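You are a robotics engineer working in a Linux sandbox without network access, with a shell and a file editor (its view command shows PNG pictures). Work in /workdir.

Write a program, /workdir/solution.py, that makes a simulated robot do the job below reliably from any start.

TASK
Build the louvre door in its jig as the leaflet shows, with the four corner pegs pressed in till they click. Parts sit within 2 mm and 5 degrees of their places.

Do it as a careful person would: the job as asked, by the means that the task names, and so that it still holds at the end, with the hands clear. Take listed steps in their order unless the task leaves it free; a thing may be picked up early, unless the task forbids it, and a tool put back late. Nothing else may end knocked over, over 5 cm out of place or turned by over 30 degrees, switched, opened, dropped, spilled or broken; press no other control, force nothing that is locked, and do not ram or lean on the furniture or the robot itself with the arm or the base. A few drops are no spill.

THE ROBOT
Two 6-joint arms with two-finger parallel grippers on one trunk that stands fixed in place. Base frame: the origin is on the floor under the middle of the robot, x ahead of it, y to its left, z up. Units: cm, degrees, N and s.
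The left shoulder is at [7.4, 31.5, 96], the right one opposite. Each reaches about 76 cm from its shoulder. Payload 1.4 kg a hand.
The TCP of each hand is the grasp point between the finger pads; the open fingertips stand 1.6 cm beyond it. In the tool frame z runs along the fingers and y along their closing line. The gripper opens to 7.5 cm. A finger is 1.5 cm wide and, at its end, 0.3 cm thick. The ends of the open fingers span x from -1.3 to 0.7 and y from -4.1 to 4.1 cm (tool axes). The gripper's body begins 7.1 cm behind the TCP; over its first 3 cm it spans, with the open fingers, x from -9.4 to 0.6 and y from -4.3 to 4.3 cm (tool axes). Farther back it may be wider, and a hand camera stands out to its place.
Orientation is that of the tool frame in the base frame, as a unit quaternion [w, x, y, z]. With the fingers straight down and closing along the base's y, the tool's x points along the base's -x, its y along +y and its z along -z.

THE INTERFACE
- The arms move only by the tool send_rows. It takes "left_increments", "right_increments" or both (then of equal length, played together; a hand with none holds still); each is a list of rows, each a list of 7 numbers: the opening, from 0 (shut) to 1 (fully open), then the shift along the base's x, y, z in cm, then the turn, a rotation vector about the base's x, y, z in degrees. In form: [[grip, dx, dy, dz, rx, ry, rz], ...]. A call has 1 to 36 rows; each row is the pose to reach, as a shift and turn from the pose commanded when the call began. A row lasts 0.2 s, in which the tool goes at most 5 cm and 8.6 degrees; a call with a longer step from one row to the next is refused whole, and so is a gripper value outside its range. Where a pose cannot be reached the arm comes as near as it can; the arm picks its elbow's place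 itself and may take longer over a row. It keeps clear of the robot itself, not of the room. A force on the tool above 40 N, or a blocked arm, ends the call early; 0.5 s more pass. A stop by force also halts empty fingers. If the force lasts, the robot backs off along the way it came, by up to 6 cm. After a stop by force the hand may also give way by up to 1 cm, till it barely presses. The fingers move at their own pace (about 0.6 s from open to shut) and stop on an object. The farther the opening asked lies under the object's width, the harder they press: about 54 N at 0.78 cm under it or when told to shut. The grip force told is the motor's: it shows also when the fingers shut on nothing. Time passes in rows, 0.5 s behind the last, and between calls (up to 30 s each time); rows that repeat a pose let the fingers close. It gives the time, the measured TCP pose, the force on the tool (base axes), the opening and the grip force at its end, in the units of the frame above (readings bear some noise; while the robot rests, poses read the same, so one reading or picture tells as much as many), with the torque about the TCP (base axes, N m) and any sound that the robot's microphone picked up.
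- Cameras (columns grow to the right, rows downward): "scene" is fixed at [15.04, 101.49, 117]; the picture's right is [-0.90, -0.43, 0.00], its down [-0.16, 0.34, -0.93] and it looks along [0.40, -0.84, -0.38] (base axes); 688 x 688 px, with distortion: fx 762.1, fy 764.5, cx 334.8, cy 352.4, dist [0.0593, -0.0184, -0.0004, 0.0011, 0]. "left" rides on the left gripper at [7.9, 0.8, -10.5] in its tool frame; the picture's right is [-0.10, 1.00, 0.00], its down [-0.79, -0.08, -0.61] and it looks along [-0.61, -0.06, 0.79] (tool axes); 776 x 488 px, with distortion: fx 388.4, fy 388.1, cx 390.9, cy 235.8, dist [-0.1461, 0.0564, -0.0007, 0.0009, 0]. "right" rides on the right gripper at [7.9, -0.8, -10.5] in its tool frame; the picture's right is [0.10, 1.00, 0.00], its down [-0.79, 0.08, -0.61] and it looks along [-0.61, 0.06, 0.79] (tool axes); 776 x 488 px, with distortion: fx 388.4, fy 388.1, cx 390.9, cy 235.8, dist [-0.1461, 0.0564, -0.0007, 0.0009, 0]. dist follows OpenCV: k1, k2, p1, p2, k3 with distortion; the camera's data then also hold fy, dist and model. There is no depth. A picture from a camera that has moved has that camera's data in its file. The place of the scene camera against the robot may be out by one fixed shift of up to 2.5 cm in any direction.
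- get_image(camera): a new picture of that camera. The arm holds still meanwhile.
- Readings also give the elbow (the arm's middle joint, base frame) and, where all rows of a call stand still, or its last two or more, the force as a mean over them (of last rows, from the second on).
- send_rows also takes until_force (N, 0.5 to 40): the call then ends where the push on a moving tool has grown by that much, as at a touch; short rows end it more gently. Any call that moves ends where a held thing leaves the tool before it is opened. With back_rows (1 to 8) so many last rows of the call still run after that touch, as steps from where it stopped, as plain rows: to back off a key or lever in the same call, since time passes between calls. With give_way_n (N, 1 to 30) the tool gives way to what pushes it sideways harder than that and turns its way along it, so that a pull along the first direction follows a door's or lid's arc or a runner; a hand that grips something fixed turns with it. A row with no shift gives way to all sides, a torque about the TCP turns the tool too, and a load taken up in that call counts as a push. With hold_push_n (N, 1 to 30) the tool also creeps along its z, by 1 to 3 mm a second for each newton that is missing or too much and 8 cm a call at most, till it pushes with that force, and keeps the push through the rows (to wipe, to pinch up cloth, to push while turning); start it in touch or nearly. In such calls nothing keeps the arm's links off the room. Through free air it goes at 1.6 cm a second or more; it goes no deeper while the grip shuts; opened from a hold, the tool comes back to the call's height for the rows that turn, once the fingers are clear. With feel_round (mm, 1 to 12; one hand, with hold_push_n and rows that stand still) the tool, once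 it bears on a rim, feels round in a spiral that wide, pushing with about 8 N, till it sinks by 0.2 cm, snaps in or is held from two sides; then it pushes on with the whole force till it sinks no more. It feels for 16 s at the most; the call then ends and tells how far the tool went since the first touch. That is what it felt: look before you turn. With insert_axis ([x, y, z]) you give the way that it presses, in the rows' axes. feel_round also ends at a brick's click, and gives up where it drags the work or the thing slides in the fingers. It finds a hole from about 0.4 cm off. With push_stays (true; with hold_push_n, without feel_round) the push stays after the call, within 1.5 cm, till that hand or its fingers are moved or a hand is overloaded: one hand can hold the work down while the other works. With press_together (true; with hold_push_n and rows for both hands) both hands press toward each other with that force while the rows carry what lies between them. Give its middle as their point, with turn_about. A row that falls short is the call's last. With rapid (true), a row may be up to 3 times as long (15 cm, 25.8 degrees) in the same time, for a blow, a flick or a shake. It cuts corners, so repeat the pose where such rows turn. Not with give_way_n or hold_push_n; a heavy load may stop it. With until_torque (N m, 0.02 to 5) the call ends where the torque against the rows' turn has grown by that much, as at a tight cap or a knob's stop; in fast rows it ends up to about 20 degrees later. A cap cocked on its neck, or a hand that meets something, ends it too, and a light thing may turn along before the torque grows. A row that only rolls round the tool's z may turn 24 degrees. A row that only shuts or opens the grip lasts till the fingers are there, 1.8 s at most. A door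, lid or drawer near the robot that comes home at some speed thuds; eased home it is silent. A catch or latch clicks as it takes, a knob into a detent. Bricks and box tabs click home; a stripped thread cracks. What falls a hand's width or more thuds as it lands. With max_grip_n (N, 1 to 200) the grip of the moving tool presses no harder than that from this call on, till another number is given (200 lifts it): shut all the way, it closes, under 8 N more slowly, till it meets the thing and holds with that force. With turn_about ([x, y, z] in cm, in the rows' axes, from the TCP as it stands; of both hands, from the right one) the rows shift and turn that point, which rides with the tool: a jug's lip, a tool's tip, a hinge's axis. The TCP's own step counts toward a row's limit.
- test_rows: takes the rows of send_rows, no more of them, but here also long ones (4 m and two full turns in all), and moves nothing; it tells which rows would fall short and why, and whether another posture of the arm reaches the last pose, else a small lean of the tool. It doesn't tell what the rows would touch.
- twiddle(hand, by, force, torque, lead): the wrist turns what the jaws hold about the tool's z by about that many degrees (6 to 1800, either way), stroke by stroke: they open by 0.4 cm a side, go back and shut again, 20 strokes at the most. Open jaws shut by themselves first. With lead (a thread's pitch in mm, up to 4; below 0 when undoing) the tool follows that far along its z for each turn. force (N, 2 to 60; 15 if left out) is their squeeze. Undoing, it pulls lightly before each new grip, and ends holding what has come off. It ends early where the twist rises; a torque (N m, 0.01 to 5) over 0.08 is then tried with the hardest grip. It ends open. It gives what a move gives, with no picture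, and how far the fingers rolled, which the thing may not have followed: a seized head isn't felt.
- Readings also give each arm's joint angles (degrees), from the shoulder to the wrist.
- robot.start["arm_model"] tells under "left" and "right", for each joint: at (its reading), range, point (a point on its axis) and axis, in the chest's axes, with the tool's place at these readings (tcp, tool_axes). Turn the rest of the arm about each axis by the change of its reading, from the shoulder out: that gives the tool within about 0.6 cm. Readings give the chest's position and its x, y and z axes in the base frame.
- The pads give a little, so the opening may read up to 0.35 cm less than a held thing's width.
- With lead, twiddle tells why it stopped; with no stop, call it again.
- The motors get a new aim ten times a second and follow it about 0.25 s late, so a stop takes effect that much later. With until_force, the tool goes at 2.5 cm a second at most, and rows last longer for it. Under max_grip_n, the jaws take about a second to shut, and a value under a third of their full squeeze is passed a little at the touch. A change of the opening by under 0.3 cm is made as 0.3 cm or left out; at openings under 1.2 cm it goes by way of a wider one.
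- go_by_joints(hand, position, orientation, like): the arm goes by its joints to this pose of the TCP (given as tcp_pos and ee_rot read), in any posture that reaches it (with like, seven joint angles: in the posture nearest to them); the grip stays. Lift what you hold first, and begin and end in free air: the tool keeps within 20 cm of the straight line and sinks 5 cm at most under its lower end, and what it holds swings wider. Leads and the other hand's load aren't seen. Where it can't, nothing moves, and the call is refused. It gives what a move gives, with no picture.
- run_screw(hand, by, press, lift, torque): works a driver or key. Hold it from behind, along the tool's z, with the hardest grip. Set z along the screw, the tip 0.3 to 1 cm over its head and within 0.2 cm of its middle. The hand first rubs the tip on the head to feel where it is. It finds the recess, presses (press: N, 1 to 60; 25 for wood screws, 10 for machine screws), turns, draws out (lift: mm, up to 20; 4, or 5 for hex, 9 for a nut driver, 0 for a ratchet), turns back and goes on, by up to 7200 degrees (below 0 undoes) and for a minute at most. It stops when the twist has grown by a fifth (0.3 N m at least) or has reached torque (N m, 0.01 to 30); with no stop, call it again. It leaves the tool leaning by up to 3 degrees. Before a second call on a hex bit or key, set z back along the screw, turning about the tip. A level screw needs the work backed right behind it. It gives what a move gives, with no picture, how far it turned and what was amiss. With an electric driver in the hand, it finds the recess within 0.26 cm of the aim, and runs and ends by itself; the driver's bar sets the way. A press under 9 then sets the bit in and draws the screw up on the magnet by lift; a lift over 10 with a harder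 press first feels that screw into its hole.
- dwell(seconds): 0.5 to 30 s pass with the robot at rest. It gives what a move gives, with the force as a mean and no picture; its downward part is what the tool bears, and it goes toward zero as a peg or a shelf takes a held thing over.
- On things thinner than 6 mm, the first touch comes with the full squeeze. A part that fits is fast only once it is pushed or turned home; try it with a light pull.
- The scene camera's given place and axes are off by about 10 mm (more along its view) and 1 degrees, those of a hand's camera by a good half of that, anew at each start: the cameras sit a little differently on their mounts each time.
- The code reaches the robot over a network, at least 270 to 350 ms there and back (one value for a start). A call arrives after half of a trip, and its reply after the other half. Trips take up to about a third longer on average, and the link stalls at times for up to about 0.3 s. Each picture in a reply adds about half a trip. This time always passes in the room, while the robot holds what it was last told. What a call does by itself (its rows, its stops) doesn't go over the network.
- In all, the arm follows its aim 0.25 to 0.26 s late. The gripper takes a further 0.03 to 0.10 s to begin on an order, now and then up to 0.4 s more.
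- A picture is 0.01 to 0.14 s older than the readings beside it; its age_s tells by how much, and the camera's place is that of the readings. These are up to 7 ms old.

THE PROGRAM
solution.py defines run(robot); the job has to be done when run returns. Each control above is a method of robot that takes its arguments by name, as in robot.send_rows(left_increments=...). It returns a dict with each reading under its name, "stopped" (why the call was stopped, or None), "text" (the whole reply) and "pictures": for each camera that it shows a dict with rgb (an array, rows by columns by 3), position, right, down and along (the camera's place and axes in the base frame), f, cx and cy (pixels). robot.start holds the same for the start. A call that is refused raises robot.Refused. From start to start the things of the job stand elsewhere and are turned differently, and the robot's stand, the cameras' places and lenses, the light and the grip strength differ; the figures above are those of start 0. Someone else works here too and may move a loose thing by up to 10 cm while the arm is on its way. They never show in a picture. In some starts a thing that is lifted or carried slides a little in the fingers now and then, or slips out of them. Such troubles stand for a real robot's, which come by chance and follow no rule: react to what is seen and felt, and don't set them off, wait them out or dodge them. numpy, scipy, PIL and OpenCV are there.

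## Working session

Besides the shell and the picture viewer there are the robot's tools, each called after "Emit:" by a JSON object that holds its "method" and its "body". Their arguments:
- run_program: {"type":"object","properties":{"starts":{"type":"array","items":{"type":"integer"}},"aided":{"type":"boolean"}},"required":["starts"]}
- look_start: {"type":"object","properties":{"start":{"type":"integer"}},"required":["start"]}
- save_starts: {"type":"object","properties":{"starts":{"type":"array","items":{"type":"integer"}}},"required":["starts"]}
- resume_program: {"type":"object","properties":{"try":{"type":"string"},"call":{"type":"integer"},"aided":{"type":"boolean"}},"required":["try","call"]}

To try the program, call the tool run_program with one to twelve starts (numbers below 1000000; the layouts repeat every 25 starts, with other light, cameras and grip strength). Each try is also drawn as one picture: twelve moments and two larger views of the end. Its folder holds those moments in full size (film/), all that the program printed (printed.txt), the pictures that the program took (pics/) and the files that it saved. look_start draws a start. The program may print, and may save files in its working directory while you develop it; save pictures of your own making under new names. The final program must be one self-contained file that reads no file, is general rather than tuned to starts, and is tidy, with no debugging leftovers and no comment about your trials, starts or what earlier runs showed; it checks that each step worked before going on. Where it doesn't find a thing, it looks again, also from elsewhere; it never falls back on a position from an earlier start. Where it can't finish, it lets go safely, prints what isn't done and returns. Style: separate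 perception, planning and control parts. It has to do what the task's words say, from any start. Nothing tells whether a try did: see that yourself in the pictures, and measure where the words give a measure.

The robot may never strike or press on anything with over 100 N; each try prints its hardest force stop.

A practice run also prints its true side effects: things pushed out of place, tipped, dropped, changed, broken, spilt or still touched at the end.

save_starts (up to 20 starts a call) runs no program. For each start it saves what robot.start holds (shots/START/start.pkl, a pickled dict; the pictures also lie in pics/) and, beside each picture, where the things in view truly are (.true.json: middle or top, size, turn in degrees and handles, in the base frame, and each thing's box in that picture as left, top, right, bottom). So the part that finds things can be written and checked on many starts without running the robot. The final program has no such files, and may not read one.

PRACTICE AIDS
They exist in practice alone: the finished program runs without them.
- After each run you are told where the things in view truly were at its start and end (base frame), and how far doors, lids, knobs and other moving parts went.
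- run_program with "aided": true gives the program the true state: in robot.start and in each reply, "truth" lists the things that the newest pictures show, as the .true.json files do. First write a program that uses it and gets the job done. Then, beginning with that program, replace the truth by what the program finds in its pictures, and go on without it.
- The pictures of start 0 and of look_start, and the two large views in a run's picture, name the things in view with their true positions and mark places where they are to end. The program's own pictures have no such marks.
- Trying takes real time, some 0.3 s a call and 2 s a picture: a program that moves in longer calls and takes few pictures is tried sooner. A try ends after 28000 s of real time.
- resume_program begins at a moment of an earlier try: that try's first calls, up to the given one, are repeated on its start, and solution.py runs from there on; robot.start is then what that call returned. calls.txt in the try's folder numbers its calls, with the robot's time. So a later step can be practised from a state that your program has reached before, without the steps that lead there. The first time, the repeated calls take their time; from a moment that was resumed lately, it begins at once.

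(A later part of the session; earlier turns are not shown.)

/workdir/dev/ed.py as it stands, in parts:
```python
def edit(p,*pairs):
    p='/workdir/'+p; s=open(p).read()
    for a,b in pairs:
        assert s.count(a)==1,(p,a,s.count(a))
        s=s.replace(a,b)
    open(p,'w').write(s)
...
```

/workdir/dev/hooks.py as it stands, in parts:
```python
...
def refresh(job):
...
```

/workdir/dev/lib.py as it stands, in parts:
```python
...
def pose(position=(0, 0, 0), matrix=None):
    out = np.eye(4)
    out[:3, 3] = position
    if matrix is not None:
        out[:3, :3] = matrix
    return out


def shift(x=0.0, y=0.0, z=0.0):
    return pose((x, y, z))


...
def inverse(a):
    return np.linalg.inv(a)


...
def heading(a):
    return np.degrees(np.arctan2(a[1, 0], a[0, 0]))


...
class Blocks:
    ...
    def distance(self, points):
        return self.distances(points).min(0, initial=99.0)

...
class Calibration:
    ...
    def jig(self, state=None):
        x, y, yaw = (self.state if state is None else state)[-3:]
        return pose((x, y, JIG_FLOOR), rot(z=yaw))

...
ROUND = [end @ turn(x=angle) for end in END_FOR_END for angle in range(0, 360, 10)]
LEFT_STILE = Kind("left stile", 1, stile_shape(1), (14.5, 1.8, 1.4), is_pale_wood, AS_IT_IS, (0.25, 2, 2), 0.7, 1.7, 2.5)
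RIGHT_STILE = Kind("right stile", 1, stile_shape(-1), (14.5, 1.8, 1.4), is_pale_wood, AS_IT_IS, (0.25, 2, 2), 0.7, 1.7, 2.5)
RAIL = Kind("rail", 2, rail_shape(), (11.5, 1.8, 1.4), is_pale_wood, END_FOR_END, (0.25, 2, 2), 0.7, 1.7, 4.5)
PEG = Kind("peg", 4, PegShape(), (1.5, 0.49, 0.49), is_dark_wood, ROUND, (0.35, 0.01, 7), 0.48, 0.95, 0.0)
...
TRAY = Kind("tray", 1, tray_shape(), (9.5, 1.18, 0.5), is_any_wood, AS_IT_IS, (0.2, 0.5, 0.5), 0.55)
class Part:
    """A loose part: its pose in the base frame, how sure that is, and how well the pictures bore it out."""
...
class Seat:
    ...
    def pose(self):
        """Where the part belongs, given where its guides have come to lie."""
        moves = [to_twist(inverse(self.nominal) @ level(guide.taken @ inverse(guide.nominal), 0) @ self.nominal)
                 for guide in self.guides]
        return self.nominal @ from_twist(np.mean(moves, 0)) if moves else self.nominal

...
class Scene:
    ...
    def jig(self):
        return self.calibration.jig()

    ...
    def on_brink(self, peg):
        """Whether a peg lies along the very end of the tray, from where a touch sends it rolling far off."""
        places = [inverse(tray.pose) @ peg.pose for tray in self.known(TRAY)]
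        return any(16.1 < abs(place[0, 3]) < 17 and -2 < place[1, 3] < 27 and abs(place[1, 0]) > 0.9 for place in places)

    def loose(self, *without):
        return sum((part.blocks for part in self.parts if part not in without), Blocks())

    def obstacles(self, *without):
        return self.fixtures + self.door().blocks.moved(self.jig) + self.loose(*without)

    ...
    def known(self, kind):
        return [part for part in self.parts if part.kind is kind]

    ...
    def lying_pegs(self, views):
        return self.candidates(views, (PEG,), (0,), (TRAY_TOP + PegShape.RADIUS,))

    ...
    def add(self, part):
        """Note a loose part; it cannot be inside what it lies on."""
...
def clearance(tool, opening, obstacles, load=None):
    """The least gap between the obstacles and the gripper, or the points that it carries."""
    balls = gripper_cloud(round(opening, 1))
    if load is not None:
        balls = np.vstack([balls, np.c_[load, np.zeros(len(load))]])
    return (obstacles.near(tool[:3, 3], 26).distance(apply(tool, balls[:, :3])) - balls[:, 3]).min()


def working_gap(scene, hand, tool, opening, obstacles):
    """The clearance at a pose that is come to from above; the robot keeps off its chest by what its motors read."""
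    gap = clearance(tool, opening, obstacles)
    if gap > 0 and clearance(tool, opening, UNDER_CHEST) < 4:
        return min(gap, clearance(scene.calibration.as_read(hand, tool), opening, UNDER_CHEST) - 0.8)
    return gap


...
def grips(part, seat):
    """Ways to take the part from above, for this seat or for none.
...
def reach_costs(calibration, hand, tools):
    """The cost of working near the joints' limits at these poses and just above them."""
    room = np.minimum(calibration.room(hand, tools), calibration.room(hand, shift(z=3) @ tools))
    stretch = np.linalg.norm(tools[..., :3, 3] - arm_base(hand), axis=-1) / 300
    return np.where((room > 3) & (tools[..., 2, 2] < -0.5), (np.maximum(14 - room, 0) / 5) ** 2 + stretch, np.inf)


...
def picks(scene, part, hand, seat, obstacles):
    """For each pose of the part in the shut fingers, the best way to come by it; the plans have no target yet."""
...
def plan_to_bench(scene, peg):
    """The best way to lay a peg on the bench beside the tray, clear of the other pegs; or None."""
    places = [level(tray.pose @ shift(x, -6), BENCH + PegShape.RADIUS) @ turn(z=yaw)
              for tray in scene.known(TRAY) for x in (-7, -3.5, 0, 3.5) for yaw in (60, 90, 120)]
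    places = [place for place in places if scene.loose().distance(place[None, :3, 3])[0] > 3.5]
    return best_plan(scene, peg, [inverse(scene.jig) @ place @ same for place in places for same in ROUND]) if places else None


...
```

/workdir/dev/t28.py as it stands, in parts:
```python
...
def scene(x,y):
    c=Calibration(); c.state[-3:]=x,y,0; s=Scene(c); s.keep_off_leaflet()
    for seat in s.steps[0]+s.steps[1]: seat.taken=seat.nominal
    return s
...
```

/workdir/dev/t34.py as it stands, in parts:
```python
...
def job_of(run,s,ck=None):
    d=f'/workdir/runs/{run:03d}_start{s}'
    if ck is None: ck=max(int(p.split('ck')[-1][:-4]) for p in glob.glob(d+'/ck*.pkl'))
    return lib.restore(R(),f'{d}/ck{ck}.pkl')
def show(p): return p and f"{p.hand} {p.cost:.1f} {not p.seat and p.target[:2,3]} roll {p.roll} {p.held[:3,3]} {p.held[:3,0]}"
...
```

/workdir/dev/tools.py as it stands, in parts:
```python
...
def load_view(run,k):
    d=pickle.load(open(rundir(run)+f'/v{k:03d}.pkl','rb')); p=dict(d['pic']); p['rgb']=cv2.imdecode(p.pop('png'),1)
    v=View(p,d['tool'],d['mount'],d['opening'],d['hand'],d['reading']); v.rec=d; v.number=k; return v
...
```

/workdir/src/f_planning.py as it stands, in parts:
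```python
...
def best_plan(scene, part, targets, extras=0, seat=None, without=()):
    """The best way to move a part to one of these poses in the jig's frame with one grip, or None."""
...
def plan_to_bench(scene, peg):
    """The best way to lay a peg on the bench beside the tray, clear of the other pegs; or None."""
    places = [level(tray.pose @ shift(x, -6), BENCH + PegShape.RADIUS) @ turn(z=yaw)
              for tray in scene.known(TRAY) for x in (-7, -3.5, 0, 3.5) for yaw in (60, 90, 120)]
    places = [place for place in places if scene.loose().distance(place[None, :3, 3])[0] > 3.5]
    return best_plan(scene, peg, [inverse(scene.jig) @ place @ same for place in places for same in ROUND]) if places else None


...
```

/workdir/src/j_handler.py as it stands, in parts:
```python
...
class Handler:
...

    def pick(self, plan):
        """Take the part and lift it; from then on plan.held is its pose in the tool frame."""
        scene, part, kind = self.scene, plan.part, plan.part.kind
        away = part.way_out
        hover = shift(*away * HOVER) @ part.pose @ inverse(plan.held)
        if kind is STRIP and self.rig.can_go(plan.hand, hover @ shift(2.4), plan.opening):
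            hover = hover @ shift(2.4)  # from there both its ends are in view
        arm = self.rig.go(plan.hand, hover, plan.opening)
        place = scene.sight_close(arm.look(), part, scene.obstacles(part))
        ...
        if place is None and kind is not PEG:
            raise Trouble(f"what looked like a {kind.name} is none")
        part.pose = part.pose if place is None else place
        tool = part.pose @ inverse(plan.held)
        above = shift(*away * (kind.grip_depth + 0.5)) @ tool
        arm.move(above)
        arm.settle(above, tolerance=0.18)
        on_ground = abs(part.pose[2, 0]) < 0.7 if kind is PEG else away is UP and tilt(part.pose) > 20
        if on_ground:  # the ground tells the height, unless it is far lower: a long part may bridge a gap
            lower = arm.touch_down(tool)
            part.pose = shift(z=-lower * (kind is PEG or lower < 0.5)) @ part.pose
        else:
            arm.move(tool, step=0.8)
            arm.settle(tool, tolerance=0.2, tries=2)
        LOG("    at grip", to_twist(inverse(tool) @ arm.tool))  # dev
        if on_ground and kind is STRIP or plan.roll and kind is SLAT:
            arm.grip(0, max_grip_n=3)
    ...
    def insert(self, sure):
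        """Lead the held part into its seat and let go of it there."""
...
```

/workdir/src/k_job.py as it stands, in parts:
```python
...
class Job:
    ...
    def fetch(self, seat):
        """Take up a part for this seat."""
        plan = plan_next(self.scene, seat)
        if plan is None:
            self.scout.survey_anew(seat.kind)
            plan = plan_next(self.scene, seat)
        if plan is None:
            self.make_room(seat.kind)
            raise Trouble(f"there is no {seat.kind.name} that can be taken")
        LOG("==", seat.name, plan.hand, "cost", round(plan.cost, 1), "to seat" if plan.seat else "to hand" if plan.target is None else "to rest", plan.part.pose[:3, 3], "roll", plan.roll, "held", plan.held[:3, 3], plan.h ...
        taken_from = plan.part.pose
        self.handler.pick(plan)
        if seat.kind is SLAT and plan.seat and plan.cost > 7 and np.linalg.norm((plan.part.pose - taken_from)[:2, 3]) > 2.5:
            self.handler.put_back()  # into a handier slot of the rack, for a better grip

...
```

```bash
cd /workdir; cat src/h_control.py; cat src/e_parts.py; cat dev/t34.py; cat dev/res.sh; cat dev/build.sh dev/final.sh
```

```text
# ======================================================================================
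# Control: one arm with its gripper and camera
# ======================================================================================

FULL_OPENING, NARROW = 7.5, 1.3
FLEX = 0.08  # cm per N by which the arm bends without its motors reading it
JOINT_LAG = np.array([0.1, 0.33, 0.15, 0.2, 0.2, 0.1])


def send(moves, **options):
    """One call for one arm or for both in step, each with its poses as read; gives the number of rows, or 0 if any fell short."""
    robot, aims = next(iter(moves)).robot, {arm: arm.aim for arm in moves}
    rows = {f"{arm.hand}_increments": arm.rows(readings) for arm, readings in moves.items()}
    try:
        reply = robot.send_rows(**rows, **options)
    except robot.Refused as refusal:
        for arm in moves:
            arm.aim = aims[arm]
        raise Trouble(f"a move was refused: {refusal}") from refusal
    fell_short = reply["stopped"] or any("out of reach" in key for key in reply)
    for arm in moves:
        arm.note(reply)
        if fell_short:
            arm.aim, arm.lead = arm.reading, np.zeros(6)
    return 0 if fell_short else min(map(len, rows.values()))


class Arm:
    """Moves are given as true poses of the tool; the calibration turns them into what the motors read."""

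    def __init__(self, robot, hand, calibration):
        self.robot, self.hand, self.calibration = robot, hand, calibration
        self.note(robot.start)
        self.aim, self.lead, self.opening = self.reading, np.zeros(6), self.width
        self.given_mount = inverse(self.reading) @ picture_pose(robot.start["pictures"][hand])
        self.mount = self.given_mount

    def note(self, reply):
        w, x, y, z = reply[f"{self.hand}_ee_rot"]
        self.reading = pose(reply[f"{self.hand}_tcp_pos"], Rotation.from_quat([x, y, z, w]).as_matrix())
        self.width, self.force, self.reply = reply[f"{self.hand}_gripper_width"], reply[f"{self.hand}_contact_force"], reply

    @property
    def tool(self):
        return self.calibration.truly(self.hand, self.reading)

    def as_read(self, tool):
        return self.calibration.as_read(self.hand, tool)

    def reaches(self, tool, room=2.0):
        return joint_room(backward(self.hand, self.as_read(tool))) > room

    def rows(self, readings):
        """Rows for as many of these poses as one call takes; each joint is led by what friction holds it back."""
        def led(reading):
            joints = backward(self.hand, reading)
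            return forward(self.hand, joints + self.lead) @ inverse(forward(self.hand, joints)) @ reading

        start, rows = led(self.aim), []
        for reading in readings[:36]:
            if np.linalg.norm(rotvec(reading[:3, :3] @ start[:3, :3].T)) > 125:
                break
            change = backward(self.hand, reading) - backward(self.hand, self.aim)
            self.aim, self.lead = reading, np.clip(self.lead + 2 * change, -JOINT_LAG, JOINT_LAG)
            at = led(reading)
            rows.append(np.r_[self.opening / FULL_OPENING, at[:3, 3] - start[:3, 3], rotvec(at[:3, :3] @ start[:3, :3].T)])
        return np.round(rows, 4).tolist()

    def play(self, readings, **options):
        """Send these poses as rows; tells whether they all ran."""
        while readings:
            if not (count := send({self: readings}, **options)):
                return False
            readings = readings[count:]
        return True

    def trace(self, tools, step=2.0, **options):
        """Go through these poses in straight lines."""
        return self.play(self.bridge(map(self.as_read, tools), step), **options)

    def move(self, tool, step=2.0, **options):
        return self.trace([tool], step, **options)

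    def miss(self, tool, points):
        return np.linalg.norm(apply(self.tool, points) - apply(tool, points), axis=1).max()

    def settle(self, tool, points=((0, 0, FINGER_TIP),), tolerance=0.12, tries=4):
        """In free air: correct the aim until these points of the tool are where they should be."""
        for _ in range(tries):
            if self.miss(tool, points) < tolerance:
                break
            self.aim = between(self.aim, self.reading, 0.65)
            self.move(tool)

    def push(self, tool, force):
        """Aim so far beyond this pose that the fingertips, held there, push with this force."""
        reading = self.as_read(tool)
        joints = backward(self.hand, reading)
        aim = forward(self.hand, joints + give(self.hand, joints, force)) @ inverse(forward(self.hand, joints)) @ reading
        return self.play(self.bridge([aim], 0.6))

    def touch_down(self, tool):
        """Lower the tool to this pose and on, till it bears on something; tells how much lower that lay."""
        for depth in (0.45, 0.85, 1.25):
            self.move(shift(z=-depth) @ tool, step=0.5)
            sunk = tool[2, 3] - self.tool[2, 3]
            if sunk < depth - 0.22:
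                break
        return max(0.0, sunk - 0.3)

    def haul(self, end):
        """Drag what the fingers hold to this pose, with up to 20 N; tells whether it was held back by more."""
        start = wanted = here = self.tool
        way, force = (end - start)[:3, 3], np.zeros(3)
        length = np.linalg.norm(way)
        for _ in range(int(length) + 16):
            here = shift(*-FLEX * force) @ self.tool
            gone = (here - start)[:3, 3] @ way / length
            force += 1.5 * (wanted - here)[:3, 3]
            LOG("   haul", round(gone, 1), force, (wanted - here)[:3, 3], self.force)  # dev
            wanted = between(start, end, np.clip((gone + 1.2) / length, 0, 1))
            if gone > length - 0.25 or np.linalg.norm(force) > 20 or not self.push(shift(*FLEX * force) @ wanted, force):
                break
        self.move(here, step=1.0)
        return np.linalg.norm(force) > 20

    def press(self, tool):
        """Bear down from this pose ever harder, following what gives way; tells whether it clicked."""
        wanted, force = tool, 0.0
        for _ in range(24):
            force = max(0.0, force + 6 * min(0.55, self.tool[2, 3] - wanted[2, 3]))
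            wanted = shift(z=self.tool[2, 3] - 0.55 - tool[2, 3]) @ tool
            moved = self.push(wanted, -force * UP)
            LOG("   press", round(force, 1), apply(self.tool, (0, 0, 1.6)) - apply(tool, (0, 0, 1.6)), self.force)  # dev
            if "snap" in self.reply.get("heard", ""):
                return True
            if not moved or force > 42 or self.force[2] > 32 or np.linalg.norm((self.tool - tool)[:2] @ FINGERTIPS[:, 3]) > 1.6:
                break
        return False

    def holds(self, width):
        """Whether the shut fingers have something of this width between them; the pads give a little."""
        return abs(self.width - width + 0.12) < 0.3

    def grip(self, opening, **options):
        self.opening = opening
        self.play([self.aim], **options)

    def travel(self, tool, obstacles, load, opening):
        """Go by the shortest free way to a pose (a little lower, if need be), carrying these points or else with this opening."""
        def gap(reading, width=max(self.width, opening)):
            return min(clearance(self.calibration.truly(self.hand, reading), width, obstacles, load), clearance(reading, width, CHEST))

        ends = [self.as_read(shift(z=-drop) @ tool) for drop in (0, 0.8, 1.6, 2.4)]
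        end = next((end for end in ends if joint_room(backward(self.hand, end)) > 0.5 and (end is ends[0] or gap(end) > 0.3)), ends[0])
        needed, tried = min(1.2, gap(self.aim) - 0.1, gap(end) - 0.1), []
        for path in routes(self.hand, self.aim, end):
            tried.append((min(map(gap, path)), path))
            if tried[-1][0] > needed:
                break
        least, path = max(tried, key=lambda entry: entry[0])
        if least < min(needed, 0):
            raise Trouble("no free way for the arm")
        rows = self.bridge(path + [end])
        if load is None:  # the fingers close up only once nothing is between them
            hemmed_in = list(itertools.takewhile(lambda row: gap(row, opening) < 0.5, [self.aim, *rows[:-1]]))
            if opening < self.width - 0.3 and hemmed_in and self.play(rows[:len(hemmed_in)]):
                rows = rows[len(hemmed_in):]
            self.opening = opening
        if not self.play(rows):
            if load is not None or "left the tool" not in str(self.reply["stopped"]):
                self.back_off()
                raise Trouble("the arm was stopped on its way")
            self.travel(tool, obstacles, load, opening)

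    def back_off(self):
        """Move a little toward where the arm has most room."""
        out = (self.tool[:3, 3] - arm_base(self.hand)) * (1, 1, 0)
        out *= np.sign(32 - np.linalg.norm(out)) / np.linalg.norm(out)
        return any(self.move(shift(*way) @ self.tool) for way in (3 * out + 2.5 * UP, 4 * out, 3 * UP))

    def bridge(self, path, step=4.3):
        """The same path with rows put in where a step is too long."""
        rows = [self.aim]
        for reading in path:
            move = to_twist(inverse(rows[-1]) @ reading)
            count = int(max(np.linalg.norm(move[:3]) / step, np.linalg.norm(move[3:]) / min(6.8, 3 * step))) + 1
            rows += [between(rows[-1], reading, row / count) for row in range(1, count + 1)]
        return rows[1:]

    def look(self):
        picture = self.robot.get_image(camera=self.hand)["pictures"][self.hand]
        self.reading = picture_pose(picture) @ inverse(self.given_mount)
        return View(picture, self.tool, self.mount, self.width, self.hand, self.reading)

    def find_camera(self, pictures):
        """Find where the camera truly sits from the fingers in these pictures, each given with its opening."""
        prior = carry_spread(spread(0.3, 0.3, 0.8, 0.35, 0.35, 0.35), self.given_mount)
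        place, cov = np.eye(4), prior
        for picture, opening in pictures:
            fit = locate(View(picture, np.eye(4), self.given_mount), finger_shape(self.hand, opening), place, cov, searches=4)
            if fit.share > 0.6:
                place, cov = fit.pose, fit.cov
        self.mount = inverse(place) @ self.given_mount
        return cov is not prior


# ======================================================================================
# The parts and their seats
# ======================================================================================

def is_jig_green(rgb):
    return (rgb[..., 1] > rgb[..., 0] - 4) & (rgb[..., 1] > 60)


def is_pale_wood(rgb):
    return (rgb[..., 0] > 110) & (rgb[..., 1] > 0.68 * rgb[..., 0]) & (rgb[..., 1] < 1.04 * rgb[..., 0])


def is_brown_wood(rgb):
    return (rgb[..., 0] > 40) & (rgb[..., 1] < 0.86 * rgb[..., 0]) & (rgb[..., 2] > 0.25 * rgb[..., 0])


def is_any_wood(rgb):
    return is_pale_wood(rgb) | is_brown_wood(rgb)


def is_jig_or_door(rgb):
    return is_jig_green(rgb) | is_any_wood(rgb)


def is_dark_wood(rgb):
    return (rgb[..., 0] < 210) & (rgb[..., 1] < 0.74 * rgb[..., 0]) & (rgb[..., 2] > 0.2 * rgb[..., 0])


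@dataclasses.dataclass(eq=False)
class Kind:
    """A sort of part."""

    name: str
    count: int
    shape: Shape
    size: tuple             # half sizes
    has_colour: object
    symmetries: list        # the turns that leave it as it is
    askew: tuple            # how far it may be off a level rest: height, roll, pitch
    least_share: float      # of its edges that the pictures must show
    grip_depth: float = 0   # of the fingertips under its top
    grip_offset: float = 0  # from its middle toward the camera, so that an end is in view

    @property
    def lies(self):
        """The ways in which it may lie: rolls about its length that look alike from above, and the heights of its top."""
        supports = np.array([BENCH, TRAY_TOP, 76.0, JIG_FLOOR + PANEL, 77.7, JIG_FLOOR + DOOR_TOP])
        if self is PEG:
            return [((0,), supports + 0.5)]
        if self is SLAT:
            return [((0,), (77.7,)), ((90,), supports + 0.6)]
        if self is STRIP:
            return [((0, 180, 38, -38), supports + 1.5), ((90, -90), supports + 3.4)]
        return [((0, 180), supports + 2.8), ((90, -90), supports + 3.6)]

    @property
    def underside(self):
        """How far it reaches below its middle."""
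        return -self.shape.points[:, 2].min(initial=-self.size[2])

    @property
    def corners(self):
        return np.array(list(itertools.product(BOTH, BOTH, BOTH))) * self.size

    def coloured(self, view, place, others):
        """The share of the points on the part's top that have its colour."""
        length, width, _ = np.minimum(self.size, 9)
        along = np.linspace(-0.8, 0.8, 12) * length
        points = apply(place, np.c_[along, np.resize([0.3, -0.3], 12) * width, 0 * along])
        points[:, 2] += 0.85 / np.max(np.abs(place[2, :3]) / self.size) if self is not PEG else 0.15
        points = points[view.shows(points) & ~others.hide(points, view.camera[:3, 3])]
        return min(1.0, self.has_colour(view.colours(points)).mean() / 0.8) if len(points) else 1.0


AS_IT_IS, END_FOR_END = [np.eye(4)], [np.eye(4), turn(z=180)]
ANY_WAY = END_FOR_END + [turn(x=180), turn(y=180)]
ROUND = [end @ turn(x=angle) for end in END_FOR_END for angle in range(0, 360, 10)]

LEFT_STILE = Kind("left stile", 1, stile_shape(1), (14.5, 1.8, 1.4), is_pale_wood, AS_IT_IS, (0.25, 2, 2), 0.7, 1.7, 2.5)
RIGHT_STILE = Kind("right stile", 1, stile_shape(-1), (14.5, 1.8, 1.4), is_pale_wood, AS_IT_IS, (0.25, 2, 2), 0.7, 1.7, 2.5)
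RAIL = Kind("rail", 2, rail_shape(), (11.5, 1.8, 1.4), is_pale_wood, END_FOR_END, (0.25, 2, 2), 0.7, 1.7, 4.5)
PEG = Kind("peg", 4, PegShape(), (1.5, 0.49, 0.49), is_dark_wood, ROUND, (0.35, 0.01, 7), 0.48, 0.95, 0.0)
SLAT = Kind("slat", 10, slat_shape(), (8.65, 0.31, 1.3), is_pale_wood, ANY_WAY, (0.25, 3, 1), 0.55, 1.2, 3.0)
STRIP = Kind("cover strip", 2, strip_shape(), (10.8, 1.7, 0.5), is_brown_wood, END_FOR_END, (0.4, 8, 3), 0.58, 0.68, 4.2)
TRAY = Kind("tray", 1, tray_shape(), (9.5, 1.18, 0.5), is_any_wood, AS_IT_IS, (0.2, 0.5, 0.5), 0.55)


class Part:
    """A loose part: its pose in the base frame, how sure that is, and how well the pictures bore it out."""

    def __init__(self, kind, place, cov):
        self.kind, self.pose, self.cov = kind, place, cov
        self.hits = self.seen = self.looks = 0
        self.sought = False

    @property
    def blocks(self):
        return self.kind.shape.blocks.moved(self.pose)

    @property
    def spine(self):
        return apply(self.pose, np.outer(np.linspace(-0.9, 0.9, 9), (self.kind.size[0], 0, 0)))

    @property
    def way_out(self):
        """A slat that stands in slots is drawn out along them."""
        edgewise = self.pose[:3, 2] * np.sign(self.pose[2, 2])
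        return edgewise if self.kind is SLAT and edgewise[2] > 0.6 else UP

    @property
    def share(self):
        return self.hits / max(self.seen, 1)

    @property
    def merit(self):
        return self.hits - 0.8 * (self.seen - self.hits)

    def rests_on(self, solids):
        """Whether it is neither within these solids nor up in the air."""
        gaps = solids.distance(self.spine)
        outside = np.median(gaps) > (0.05 if self.kind is PEG else -0.25) and gaps.min() > -0.15 - 0.08 * self.kind.size[0]
        return outside and (gaps.min() < max(self.kind.size[1:]) + 0.7 or self.spine[:, 2].min() < 77.2)

    def unsteadiness(self, solids):
        """How far it is from lying at rest: sunk into these solids, or leaning on nothing."""
        gaps = solids.distance(self.spine)
        leaning = abs(gaps[:5].min() - gaps[4:].min()) if self.kind is PEG and abs(self.pose[2, 0]) < 0.9 else 0
        return max(0, 0.3 - gaps.min()) + max(0, leaning - 0.2)

    def overlaps(self, other):
        """Whether this is only another reading of the other part, at much the same place."""
        lifts = np.outer(np.arange(-2, 2.1, 0.5), (0, 0, 1))
        body = Blocks([other.pose], [other.kind.size])
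        return np.mean(np.min([body.distance(self.spine + lift) for lift in lifts], 0) < (1.2 if self.kind is SLAT else 0.3)) > 0.3


# How a part is led into its seat: one end goes in first and finds its stop, then the rest follows.
# Each station gives the shift along and across the part, the height, the dip of the first end, the roll and the yaw.
LEAD_IN = {
    "stile": [(-0.45, -0.4, 2.4, 3.2, 0, 0), (-0.45, -0.4, 1.05, 3.2, 0, 0), (0.6, -0.4, 1.0, 3.2, 0, 0),
              (0.55, -0.4, 0.42, -0.6, 0, 0), (0.1, 0.75, 0.4, -0.6, 0, 1.2), (0.05, 0.7, -0.6, 0, 0, 1.2),
              (0, 0.3, -0.8, 0, 0, 0.3)],
    "rail": [(-0.35, -0.5, 2.7, 4, 8, 0), (-0.35, -0.5, 1.45, 4, 8, 0), (0.7, -0.5, 1.35, 4, 8, 0), (0.7, -0.5, 0.8, 0, 8, 0),
             (0.4, 0.5, 0.6, 0, 2, 0), (0.2, 0.4, -0.6, 0, 0, 0), (-0.2, 0, -1.2, 0, -1, 0), (0, 0, -1.2, 0, 0, 0)],
    "peg": [(-0.38, 0, 1.5, 32, 0, 0), (-0.38, 0, 0.5, 32, 0, 0), (0.6, 0, 0.55, 32, 0, 0), (0.5, 0, 0.4, 16, 0, 0),
            (0.3, 0, 0.2, 0, 0, 0), (0, 0, -0.3, 0, 0, 0)],
    "slat": [(-0.17, 0.27, 4.5, 7, 0, -0.6), (-0.17, 0.27, 3.0, 7, 0, -0.6), (0.7, 0.2, 2.45, 7, 0, -0.6),
             (0.7, -0.3, 2.35, 7, 0, -0.6), (1.0, 0.2, 1.6, 1, 0, -0.6), (0.7, 0.15, 0.8, -0.5, 0, -0.4),
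             (0.1, 0.05, -0.5, 0, 0, 0)],
    "strip": [(0, -0.4, 1.9, 0, 18, 0), (0, -0.4, 0.55, 0, 18, 0), (0, 0.5, 0.45, 0, 18, 0), (0, 0.3, 0.2, 0, 9, 0),
              (0, 0.15, -0.1, 0, 0, 0), (0, 0, -1.0, 0, 0, 0)],
}
# After each miss, pegs and strips are aimed a little aside.
AIMS = {PEG: ((0, 0), (0.15, 0.3), (0.15, -0.3), (-0.3, 0), (0, 0), (0.4, 0)), STRIP: ((0, 0), (0.3, 0.1), (-0.3, 0.1))}


class Seat:
    """A part's place in the jig's frame, with the parts that guide it there and the side on which it has a stop."""

    def __init__(self, name, kind, nominal, lead_in, guides=(), stop_side=1):
        self.name, self.kind, self.nominal = name, kind, nominal
        self.lead_in, self.guides, self.stop_side = lead_in, guides, stop_side
        self.grip_depth, self.drop = kind.grip_depth, 0.7 if kind is STRIP else 0.45  # how high the part may be let go
        self.taken, self.done, self.presses, self.misses = None, False, 0, 0

    def stations(self, tool):
        """The tool's poses on the way in, for a tool that has this pose once the part is home."""
        if self.kind is PEG:
            lean = tool[:3, 2] + 0.1 * tool[:3, 0]
            foot = shift(*self.pose[:3, 3] - (0, 0, PegShape.HALF)) @ turn(z=np.degrees(np.arctan2(lean[1], lean[0])))
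        else:
            foot = self.pose @ shift(z=-self.kind.underside)
        side, aims = self.stop_side, AIMS.get(self.kind, [(0, 0)])
        aim = foot @ shift(*aims[self.misses % len(aims)])
        return np.array([aim @ shift(along, side * across, height) @ turn(y=dip, z=side * yaw) @ turn(x=-side * roll)
                         for along, across, height, dip, roll, yaw in self.lead_in]) @ inverse(foot) @ tool

    @property
    def pose(self):
        """Where the part belongs, given where its guides have come to lie."""
        moves = [to_twist(inverse(self.nominal) @ level(guide.taken @ inverse(guide.nominal), 0) @ self.nominal)
                 for guide in self.guides]
        return self.nominal @ from_twist(np.mean(moves, 0)) if moves else self.nominal

    @property
    def poses(self):
        return [self.pose @ symmetry for symmetry in self.kind.symmetries]

    @property
    def way_out(self):
        return UP if self.kind is PEG else self.pose[:3, 2]

    def height_of(self, place):
        """How far a part with this pose stands out of the seat; being aside counts, too."""
        home = self.turned_like(self.pose, place)
        marks = np.outer(BOTH, (1.5, 0, 0)) if self.kind is PEG else self.kind.corners
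        offsets = apply(place, marks) - apply(home, marks)
        heights = offsets @ self.way_out
        return max(heights.max(), np.linalg.norm(offsets - np.outer(heights, self.way_out), axis=1).max() - 0.35)

    def note(self, place):
        """A part with this pose has been seen to sit here."""
        place = self.turned_like(place, self.nominal)
        self.taken = place if self.kind in (PEG, SLAT) else level(place, self.nominal[2, 3])

    def turned_like(self, seat_pose, place):
        """The one among the equal poses in this seat that is nearest to the given pose."""
        return max((seat_pose @ symmetry for symmetry in self.kind.symmetries),
                   key=lambda option: np.sum(option[:3, :3] * place[:3, :3]))


def leaflet_steps():
    """The seats, step by step."""
    sides, ends = {"left": 1, "right": -1}, {"far": 1, "near": -1}
    stiles = [Seat(f"{side} stile", kind, shift(0, 9.7 * sides[side], 1.4), LEAD_IN["stile"], (), sides[side])
              for side, kind in zip(sides, (LEFT_STILE, RIGHT_STILE))]
    rails = [Seat(f"{end} rail", RAIL, shift(12.7 * ends[end], 0, 1.4) @ turn(z=90), LEAD_IN["rail"], stiles, ends[end])
             for end in ends]
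    pegs = [Seat(f"{end} {side} peg", PEG, shift(12.7 * ends[end], 9.7 * sides[side], 3.6) @ turn(y=90), LEAD_IN["peg"], [rail])
            for end, rail in zip(ends, rails) for side in sides]
    slats = [Seat(f"slat {k + 1}", SLAT, shift(9 - 2 * k, 0, 1.65) @ turn(y=-SLANT) @ turn(z=90), LEAD_IN["slat"], stiles)
             for k in (9, *range(9))]
    # A finger that went deep would be wedged between the nearest slat and the rail: that slat slides home by itself.
    slats[0].grip_depth, slats[0].drop, slats[0].lead_in = 0.8, 1.0, LEAD_IN["slat"][:-1] + [(0.1, 0.05, 0.45, 0, 0, 0)]
    strips = [Seat(f"{side} cover strip", STRIP, shift(0, 9.7 * sides[side], DOOR_TOP + 0.5), LEAD_IN["strip"], [stile])
              for side, stile in zip(sides, stiles)]
    return stiles, rails, pegs, slats, strips
from tools import *
import lib
exec(open('/workdir/dev/hooks.py').read().split("VIEWS=[0]")[0],lib.__dict__)
src=open('/workdir/dev/hooks.py').read(); exec('KINDS='+src.split('KINDS=')[1],lib.__dict__)
class R: pass
def job_of(run,s,ck=None):
    d=f'/workdir/runs/{run:03d}_start{s}'
    if ck is None: ck=max(int(p.split('ck')[-1][:-4]) for p in glob.glob(d+'/ck*.pkl'))
    return lib.restore(R(),f'{d}/ck{ck}.pkl')
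def show(p): return p and f"{p.hand} {p.cost:.1f} {not p.seat and p.target[:2,3]} roll {p.roll} {p.held[:3,3]} {p.held[:3,0]}"
if __name__=='__main__':
  for s in (45,46,38):
    j=job_of(22,s); sc=j.scene
    for seat in sc.seats[:4]:
        if seat.taken is not None: seat.note(seat.taken)
    print(s,'jig',sc.jig[:3,3],heading(sc.jig))
    for seat in sc.steps[2]: seat.taken=None
    for p in sc.known(PEG):
        print('  peg',p.pose[:3,3],p.pose[:3,0],round(p.share,2))
        for seat in sc.steps[2]:
            print('     ',seat.name,show(plan_to_seat(sc,p,seat)),'|',show(plan_to_rest(sc,p,seat)))
#!/bin/bash
# res.sh RUN START CALL [python code run on job before going on]
cd /workdir
cat > /tmp/x.py <<EOT
def run(robot):
    robot=Counter(robot); job=restore(robot,'/workdir/runs/$(printf %03d $1)_start$2/ck$3.pkl'); refresh(job); scene=job.scene
    $4
    try: job.build()
    except Trouble as t: LOG('FAILED',t); print('FAILED',t)
    checkpoint(job); job.finish()
EOT
dev/build.sh dev/hooks.py /tmp/x.py
#!/bin/bash
# usage: build.sh [extra files appended]
cd /workdir; (cat src/[a-z]_*.py; echo 'def LOG(*a): pass') > dev/lib.py; cat dev/lib.py "$@" > solution.py
#!/bin/bash
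cd /workdir; cat src/[a-z]_*.py | grep -v '  # dev$' > solution.py
python - <<'P'
import ast,re,builtins
s=open('/workdir/solution.py').read(); t=ast.parse(s)
assert 'LOG' not in s and 'checkpoint' not in s and '# dev' not in s
for f in ast.walk(t):
    if isinstance(f,ast.FunctionDef):
        st={n.id for n in ast.walk(f) if isinstance(n,ast.Name) and isinstance(n.ctx,ast.Store)}|{a.arg for a in f.args.args}
        ld={n.id for n in ast.walk(f) if isinstance(n,ast.Name) and isinstance(n.ctx,ast.Load)}
        if st-ld-{'_','self'}: print('unused in',f.name,st-ld-{'_','self'})
names=[f.name for f in ast.walk(t) if isinstance(f,(ast.FunctionDef,ast.ClassDef))]+[n.id for a in t.body if isinstance(a,ast.Assign) for x in a.targets for n in ast.walk(x) if isinstance(n,ast.Name)]+[n.attr for n in ast.walk(t) if isinstance(n,ast.Attribute) and isinstance(n.ctx,ast.Store)]
for n in set(names):
    if len(re.findall(r'\b'+n+r'\b',s))<2 and n not in('run',) and not n.startswith('__'): print('unused',n)
L=[len(l) for l in s.split('\n')]; print(len(L),'lines; >120:',sum(l>120 for l in L),'>130:',sum(l>130 for l in L),'max',max(L))
P
python dev/chk.py
```

```bash
cd /workdir; dev/build.sh; cd dev; cat > t92.py <<'E'
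from t34 import *
import pickle
r,s=60,279
j=job_of(r,s,53); lib.refresh(j); sc=j.scene; V=[load_view((r,s),k) for k in range(13,21)]
P=max((p for p in sc.lying_pegs(V) if sc.on_brink(p)),key=lambda p:p.merit); sc.add(P)
print(P.pose, P.share, P.merit)
for p in sc.parts:
    if p.kind in (TRAY,RAIL,LEFT_STILE,RIGHT_STILE): print(p.kind.name,p.pose[:3,3],heading(p.pose))
ob=sc.obstacles(P)
for hold,width,costs,tools,rolls in grips(P,None):
    rc=reach_costs(sc.calibration,'right',tools)
    if rc.min()<np.inf:
        k=np.argmin(rc+costs)
        print(round(width,2),np.round(tools[k][:3,2],2),np.round(tools[k][:3,1],2),round(costs[k],1),round(rc[k],1),[round(working_gap(sc,'right',tools[k],width+2*m,ob),2) for m in (0.7,0.3)],round(clearance(tools[k],width+0.6,sc.fixtures),2))
opts=list(picks(sc,P,'right',None,ob)); print(len(opts))
E
python t92.py | cut -c1-150 | head -90
```

```text
[[ -0.01  -1.     0.    63.71]
 [  1.    -0.01  -0.01 -24.19]
 [  0.01  -0.     1.    75.15]
 [  0.     0.     0.     1.  ]] 0.6642573490122728 55.78851517931486
left stile [ 47.37 -16.65  76.22] -1.3337829164938164
right stile [ 47.29 -23.08  76.25] -1.1955284421532686
rail [ 49.15 -28.56  76.26] -0.926650636418797
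rail [ 46.88 -36.1   76.29] 178.8047897863793
tray [ 46.83 -41.42  75.33] -1.205331249980034
0.98 [ 0.42 -0.5  -0.75] [-0.88 -0.42 -0.21] 10.2 0.2 [np.float64(-0.89), np.float64(-0.97)] 0.27
0.98 [ 0.42 -0.5  -0.75] [-0.88 -0.42 -0.21] 12.0 0.2 [np.float64(-1.0), np.float64(-1.0)] 0.27
0.98 [ 0.42 -0.5  -0.75] [-0.88 -0.42 -0.21] 12.0 0.2 [np.float64(-0.93), np.float64(-0.95)] 0.27
0.98 [ 0.4  -0.44 -0.8 ] [-0.88 -0.42 -0.21] 9.4 0.2 [np.float64(-0.63), np.float64(-0.61)] 0.71
0.98 [ 0.4  -0.44 -0.8 ] [-0.88 -0.42 -0.21] 11.2 0.2 [np.float64(-0.95), np.float64(-0.95)] 0.71
0.98 [ 0.4  -0.44 -0.8 ] [-0.88 -0.42 -0.21] 11.2 0.2 [np.float64(-0.67), np.float64(-0.6)] 0.71
0.98 [ 0.38 -0.37 -0.85] [-0.88 -0.42 -0.21] 8.7 0.2 [np.float64(-0.82), np.float64(-0.76)] 0.71
0.98 [ 0.38 -0.37 -0.85] [-0.88 -0.42 -0.21] 10.5 0.2 [np.float64(-0.83), np.float64(-0.83)] 0.71
0.98 [ 0.38 -0.37 -0.85] [-0.88 -0.42 -0.21] 10.5 0.2 [np.float64(-0.83), np.float64(-0.93)] 0.71
0.98 [ 0.35 -0.29 -0.89] [-0.88 -0.42 -0.21] 8.2 0.2 [np.float64(-0.65), np.float64(-0.55)] 0.71
0.98 [ 0.35 -0.29 -0.89] [-0.88 -0.42 -0.21] 9.9 0.2 [np.float64(-0.55), np.float64(-0.47)] 0.71
0.98 [ 0.35 -0.29 -0.89] [-0.88 -0.42 -0.21] 9.9 0.2 [np.float64(-0.52), np.float64(-0.44)] 0.71
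0.98 [ 0.32 -0.22 -0.92] [-0.88 -0.42 -0.21] 7.7 0.2 [np.float64(-0.67), np.float64(-0.55)] 0.71
0.98 [ 0.32 -0.22 -0.92] [-0.88 -0.42 -0.21] 9.5 0.2 [np.float64(-0.54), np.float64(-0.25)] 0.71
0.98 [ 0.32 -0.22 -0.92] [-0.88 -0.42 -0.21] 9.5 0.2 [np.float64(-0.54), np.float64(-0.41)] 0.71
0.98 [ 0.29 -0.14 -0.95] [-0.88 -0.42 -0.21] 7.4 0.2 [np.float64(-0.52), np.float64(-0.43)] 0.71
0.98 [ 0.29 -0.14 -0.95] [-0.88 -0.42 -0.21] 9.2 0.2 [np.float64(-0.51), np.float64(-0.19)] 0.71
0.98 [ 0.29 -0.14 -0.95] [-0.88 -0.42 -0.21] 9.2 0.2 [np.float64(-0.52), np.float64(-0.44)] 0.71
0.98 [ 0.26 -0.06 -0.96] [-0.88 -0.42 -0.21] 7.2 0.2 [np.float64(-0.39), np.float64(-0.29)] 0.71
0.98 [ 0.26 -0.06 -0.96] [-0.88 -0.42 -0.21] 9.0 0.3 [np.float64(-0.37), np.float64(-0.17)] 0.71
0.98 [ 0.26 -0.06 -0.96] [-0.88 -0.42 -0.21] 9.0 0.2 [np.float64(-0.6), np.float64(-0.41)] 0.71
0.98 [ 0.22  0.02 -0.97] [-0.88 -0.42 -0.21] 7.2 0.5 [np.float64(-0.38), np.float64(-0.16)] 0.71
0.98 [ 0.22  0.02 -0.97] [-0.88 -0.42 -0.21] 8.9 0.7 [np.float64(-0.24), np.float64(-0.14)] 0.71
0.98 [ 0.22  0.02 -0.97] [-0.88 -0.42 -0.21] 8.9 0.4 [np.float64(-0.68), np.float64(-0.39)] 0.71
0.98 [ 0.19  0.1  -0.98] [-0.88 -0.42 -0.21] 7.2 1.3 [np.float64(-0.36), np.float64(-0.05)] 0.71
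0.98 [ 0.19  0.1  -0.98] [-0.88 -0.42 -0.21] 9.0 1.9 [np.float64(-0.14), np.float64(-0.05)] 0.71
0.98 [ 0.19  0.1  -0.98] [-0.88 -0.42 -0.21] 9.0 0.9 [np.float64(-0.65), np.float64(-0.37)] 0.71
0.98 [ 0.15  0.18 -0.97] [-0.88 -0.42 -0.21] 7.4 3.3 [np.float64(-0.35), np.float64(-0.05)] 0.71
0.98 [ 0.15  0.18 -0.97] [-0.88 -0.42 -0.21] 9.2 4.8 [np.float64(-0.14), np.float64(-0.05)] 0.71
0.98 [ 0.15  0.18 -0.97] [-0.88 -0.42 -0.21] 9.2 2.4 [np.float64(-0.47), np.float64(-0.36)] 0.71
0.98 [ 0.2   0.27 -0.94] [-0.98 -0.01 -0.21] 4.0 4.5 [np.float64(-0.13), np.float64(-0.05)] 0.71
0.98 [ 0.2   0.27 -0.94] [-0.98 -0.01 -0.21] 5.8 4.3 [np.float64(-0.13), np.float64(-0.05)] 0.71
0.98 [ 0.2   0.27 -0.94] [-0.98 -0.01 -0.21] 5.8 4.7 [np.float64(-0.12), np.float64(-0.04)] 0.71
0.98 [ 0.19  0.35 -0.92] [-0.98 -0.01 -0.21] 4.6 3.9 [np.float64(-0.13), np.float64(-0.05)] 0.71
0.98 [ 0.19  0.35 -0.92] [-0.98 -0.01 -0.21] 6.3 3.9 [np.float64(-0.13), np.float64(-0.05)] 0.71
0.98 [ 0.19  0.35 -0.92] [-0.98 -0.01 -0.21] 6.3 4.0 [np.float64(-0.12), np.float64(-0.04)] 0.71
0.98 [ 0.18  0.43 -0.88] [-0.98 -0.01 -0.21] 5.2 4.0 [np.float64(-0.13), np.float64(-0.05)] 0.71
0.98 [ 0.18  0.43 -0.88] [-0.98 -0.01 -0.21] 7.0 4.1 [np.float64(-0.13), np.float64(-0.05)] 0.71
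0.98 [ 0.18  0.43 -0.88] [-0.98 -0.01 -0.21] 7.0 3.8 [np.float64(-0.12), np.float64(-0.04)] 0.71
0.98 [ 0.37  0.39 -0.84] [-0.89  0.41 -0.2 ] 10.2 0.2 [np.float64(-0.33), np.float64(-0.05)] 0.71
0.98 [ 0.37  0.39 -0.84] [-0.89  0.41 -0.2 ] 12.0 0.2 [np.float64(-0.21), np.float64(-0.05)] 0.71
0.98 [ 0.17  0.51 -0.84] [-0.98 -0.01 -0.21] 7.8 4.2 [np.float64(-0.12), np.float64(-0.04)] 0.71
0.98 [ 0.39  0.46 -0.8 ] [-0.89  0.41 -0.2 ] 11.2 0.2 [np.float64(-0.41), np.float64(-0.08)] 0.71
0.98 [ 0.39  0.46 -0.8 ] [-0.89  0.41 -0.2 ] 12.9 0.2 [np.float64(-0.24), np.float64(-0.05)] 0.71
0.98 [ 0.39  0.46 -0.8 ] [-0.89  0.41 -0.2 ] 12.9 0.2 [np.float64(-0.12), np.float64(-0.04)] 0.71
0.98 [ 0.27  0.59 -0.76] [-0.91  0.41  0.  ] 9.2 1.9 [np.float64(-0.5), np.float64(-0.5)] 0.69
0.98 [ 0.27  0.59 -0.76] [-0.91  0.41  0.  ] 11.0 1.4 [np.float64(-0.51), np.float64(-0.51)] 0.69
0.98 [ 0.27  0.59 -0.76] [-0.91  0.41  0.  ] 11.0 2.7 [np.float64(-0.5), np.float64(-0.5)] 0.69
0.98 [ 0.27  0.59 -0.76] [ 0.91 -0.41 -0.  ] 7.2 4.6 [np.float64(-0.8), np.float64(-0.79)] 0.54
0.98 [ 0.27  0.59 -0.76] [ 0.91 -0.41 -0.  ] 9.0 3.7 [np.float64(-0.98), np.float64(-0.98)] 0.54
0.98 [ 0.24  0.53 -0.82] [ 0.91 -0.41 -0.  ] 6.4 4.6 [np.float64(-0.74), np.float64(-0.74)] 0.69
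0.98 [ 0.24  0.53 -0.82] [ 0.91 -0.41 -0.  ] 8.2 3.8 [np.float64(-0.9), np.float64(-0.9)] 0.69
0.98 [ 0.21  0.46 -0.86] [ 0.91 -0.41 -0.  ] 5.7 4.8 [np.float64(-0.86), np.float64(-0.81)] 0.69
0.98 [ 0.21  0.46 -0.86] [ 0.91 -0.41 -0.  ] 7.5 4.1 [np.float64(-1.05), np.float64(-1.05)] 0.69
0.98 [ 0.17  0.39 -0.9 ] [ 0.91 -0.41 -0.  ] 6.9 4.5 [np.float64(-0.75), np.float64(-0.75)] 0.69
0.98 [ 0.21  0.1  -0.97] [0.98 0.01 0.21] 3.0 4.8 [np.float64(-0.13), np.float64(-0.05)] 0.71
0.98 [ 0.21  0.1  -0.97] [0.98 0.01 0.21] 4.8 4.7 [np.float64(-0.12), np.float64(-0.04)] 0.71
0.98 [ 0.21  0.1  -0.97] [0.98 0.01 0.21] 4.8 5.0 [np.float64(-0.13), np.float64(-0.05)] 0.71
0.98 [ 0.21  0.01 -0.98] [0.98 0.01 0.21] 3.1 4.5 [np.float64(-0.13), np.float64(-0.05)] 0.71
0.98 [ 0.21  0.01 -0.98] [0.98 0.01 0.21] 4.8 4.6 [np.float64(-0.12), np.float64(-0.04)] 0.71
0.98 [ 0.21  0.01 -0.98] [0.98 0.01 0.21] 4.8 4.5 [np.float64(-0.13), np.float64(-0.05)] 0.71
0.98 [ 0.21 -0.08 -0.98] [0.98 0.01 0.21] 3.2 4.8 [np.float64(-0.12), np.float64(-0.04)] 0.71
0.98 [ 0.21 -0.08 -0.98] [0.98 0.01 0.21] 5.0 4.6 [np.float64(-0.13), np.float64(-0.04)] 0.71
0.98 [ 0.29 -0.14 -0.95] [0.88 0.42 0.21] 8.2 3.0 [np.float64(-0.18), np.float64(-0.04)] 0.71
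0.98 [ 0.29 -0.14 -0.95] [0.88 0.42 0.21] 9.9 2.1 [np.float64(-0.38), np.float64(-0.1)] 0.71
0.98 [ 0.29 -0.14 -0.95] [0.88 0.42 0.21] 9.9 4.2 [np.float64(-0.13), np.float64(-0.05)] 0.71
0.98 [ 0.32 -0.22 -0.92] [0.88 0.42 0.21] 8.7 1.1 [np.float64(-0.22), np.float64(-0.04)] 0.71
0.98 [ 0.32 -0.22 -0.92] [0.88 0.42 0.21] 10.5 0.7 [np.float64(-0.41), np.float64(-0.14)] 0.71
0.98 [ 0.32 -0.22 -0.92] [0.88 0.42 0.21] 10.5 1.5 [np.float64(-0.13), np.float64(-0.05)] 0.71
0.98 [ 0.35 -0.29 -0.89] [0.88 0.42 0.21] 9.4 0.4 [np.float64(-0.27), np.float64(-0.06)] 0.71
0.98 [ 0.35 -0.29 -0.89] [0.88 0.42 0.21] 11.2 0.3 [np.float64(-0.43), np.float64(-0.19)] 0.71
0.98 [ 0.35 -0.29 -0.89] [0.88 0.42 0.21] 11.2 0.5 [np.float64(-0.13), np.float64(-0.05)] 0.71
0.98 [ 0.38 -0.37 -0.85] [0.88 0.42 0.21] 10.2 0.2 [np.float64(-0.33), np.float64(-0.09)] 0.71
0.98 [ 0.38 -0.37 -0.85] [0.88 0.42 0.21] 12.0 0.2 [np.float64(-0.45), np.float64(-0.25)] 0.71
0.98 [ 0.38 -0.37 -0.85] [0.88 0.42 0.21] 12.0 0.2 [np.float64(-0.13), np.float64(-0.05)] 0.71
0.98 [ 0.4  -0.44 -0.8 ] [0.88 0.42 0.21] 11.2 0.2 [np.float64(-0.4), np.float64(-0.12)] 0.71
0.98 [ 0.4  -0.44 -0.8 ] [0.88 0.42 0.21] 12.9 0.2 [np.float64(-0.46), np.float64(-0.33)] 0.71
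0.98 [ 0.4  -0.44 -0.8 ] [0.88 0.42 0.21] 12.9 0.2 [np.float64(-0.13), np.float64(-0.05)] 0.71
0.98 [ 0.42 -0.5  -0.75] [0.88 0.42 0.21] 12.2 0.2 [np.float64(-0.48), np.float64(-0.14)] 0.71
0.98 [ 0.42 -0.5  -0.75] [0.88 0.42 0.21] 14.0 0.2 [np.float64(-0.49), np.float64(-0.41)] 0.71
0.98 [ 0.42 -0.5  -0.75] [0.88 0.42 0.21] 14.0 0.2 [np.float64(-0.13), np.float64(-0.05)] 0.71
```

```bash
cd /workdir; grep -n "def tray_shape" -A14 src/b_shapes.py; grep -n "TRAY_TOP" src/*.py | head -3; cd dev; cat > t92.py <<'E'
from t34 import *
import pickle
r,s=60,279
j=job_of(r,s,53); lib.refresh(j); sc=j.scene; V=[load_view((r,s),k) for k in range(13,21)]
P=max((p for p in sc.lying_pegs(V) if sc.on_brink(p)),key=lambda p:p.merit); sc.add(P)
tr=sc.known(TRAY)[0]; print((inverse(tr.pose)@P.pose)[:3,3])
p0=P.pose.copy()
for dx,dz in ((0,0.1),(0,0.2),(-0.3,0.2),(-0.5,0.2)):
    P.pose=shift(dx,0,dz)@p0
    p=plan_to_bench(sc,P); print(dx,dz,show(p), p and (p.width,p.opening,(sc.jig@p.target)[:3,3],(P.pose@inverse(p.held))[:3,2]))
E
python t92.py | cut -c1-250 | head -90
```

```text
162:def tray_shape():
163-    """The tray of the frame's parts; the origin is the middle of its peg holder."""
164-    shape = Shape()
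165-    shape.box((-9.5, -1.18, -0.5), (9.5, 1.18, 0.5))
166-    shape.box((-16.5, -1.88, -1.4), (16.5, 27.16, -0.5))
167-    for e in BOTH:
168-        shape.line((-16.5, 12.64 + e * 14.52, -0.5), (16.5, 12.64 + e * 14.52, -0.5), 16)
169-        shape.line((e * 16.5, -1.88, -0.5), (e * 16.5, 27.16, -0.5), 16)
170-        shape.line((-9.5, e * 1.18, 0.5), (9.5, e * 1.18, 0.5), 14)
171-        shape.line((e * 9.5, -1.18, 0.5), (e * 9.5, 1.18, 0.5), 4)
172-        for x in (2.5, 7.5):
173-            shape.circle((e * x, 0, 0.5), 0.51, 10)
174-    return shape
175-
176-
src/b_shapes.py:7:BENCH, TRAY_TOP, JIG_FLOOR = 74.0, 74.9, 76.6
src/e_parts.py:49:        supports = np.array([BENCH, TRAY_TOP, 76.0, JIG_FLOOR + PANEL, 77.7, JIG_FLOOR + DOOR_TOP])
src/e_scene.py:215:        return self.candidates(views, (PEG,), (0,), (TRAY_TOP + PegShape.RADIUS,))
[16.52 17.59 -0.11]
0 0.1 right 10.3 [ -6.94 -50.57] roll 0 [ 0.3  -0.    1.26] [ 0.  1. -0.] (3.0, 3.6, array([ 39.7 , -47.28,  74.49]), array([ 0.5 ,  0.01, -0.87]))
0 0.2 right 9.5 [ -6.94 -50.57] roll 0 [ 0.3  -0.    1.26] [ 0.  1. -0.] (3.0, 3.6, array([ 39.7 , -47.28,  74.49]), array([ 0.5 ,  0.01, -0.87]))
-0.3 0.2 right 9.5 [ -6.94 -50.57] roll 0 [ 0.3  -0.    1.26] [ 0.  1. -0.] (3.0, 3.6, array([ 39.7 , -47.28,  74.49]), array([ 0.5 ,  0.01, -0.87]))
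-0.5 0.2 right 9.5 [ -6.94 -50.57] roll 0 [ 0.3  -0.    1.26] [ 0.  1. -0.] (3.0, 3.6, array([ 39.7 , -47.28,  74.49]), array([ 0.5 ,  0.01, -0.87]))
```

```bash
cd /workdir; python - <<'E'
import sys; sys.path.insert(0,'dev')
from ed import *
edit('src/f_planning.py',
('''    """The best way to lay a peg on the bench beside the tray, clear of the other pegs; or None."""''',
 '''    """The best way to take a peg without touching the tray and lay it beside that, clear of the other pegs; or None."""'''),
('''    places = [place for place in places if scene.loose().distance(place[None, :3, 3])[0] > 3.5]
    return best_plan(scene, peg, [inverse(scene.jig) @ place @ same for place in places for same in ROUND]) if places else None
''','''    targets = [inverse(scene.jig) @ place @ same for place in places for same in ROUND
               if scene.loose().distance(place[None, :3, 3])[0] > 3.5]
    raised = Part(PEG, shift(z=0.25) @ peg.pose, None)
    plan = best_plan(scene, raised, targets, without=[peg]) if targets else None
    return plan and dataclasses.replace(plan, part=peg, held=plan.held @ inverse(raised.pose) @ peg.pose)
'''))
edit('src/j_handler.py',
('''    def pick(self, plan):''','''    def pick(self, plan, by_touch=True):'''),
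('''        if on_ground:  # the ground''','''        if on_ground and by_touch:  # the ground'''))
edit('src/k_job.py',('''                self.handler.pick(plan)
                peg.pose''','''                self.handler.pick(plan, by_touch=False)
                peg.pose'''))
E
dev/build.sh; cd dev; time python t91.py
```

```text
[ 63.71 -24.19  75.15] right 9.1 [ -6.94 -50.57] roll 0 [ 0.42 -0.    1.48] [ 0.  1. -0.] 0.3633713722229004 [ 39.7  -47.28  74.49] [[-0.87 -0.01  0.5 ]
 [-0.01  1.    0.01]
 [-0.5   0.01 -0.87]]
[ 72.46 -25.96  75.17] 0.65 36
[ 25.35 -48.    74.9 ] 0.0 0
[ 25.35 -46.5   74.9 ] 0.0 0
None
[ 72.79 -25.83  74.97] 0.71 91
[ 72.42 -25.88  75.19] 0.67 66
[ 25.35 -48.    74.9 ] 0.0 0
right 19.6 [-2.  -3.5] roll 0 [0.52 0.01 1.22] [-0.14  0.98  0.15]
real	0m33.639s
user	0m33.497s
sys	0m0.332s
```

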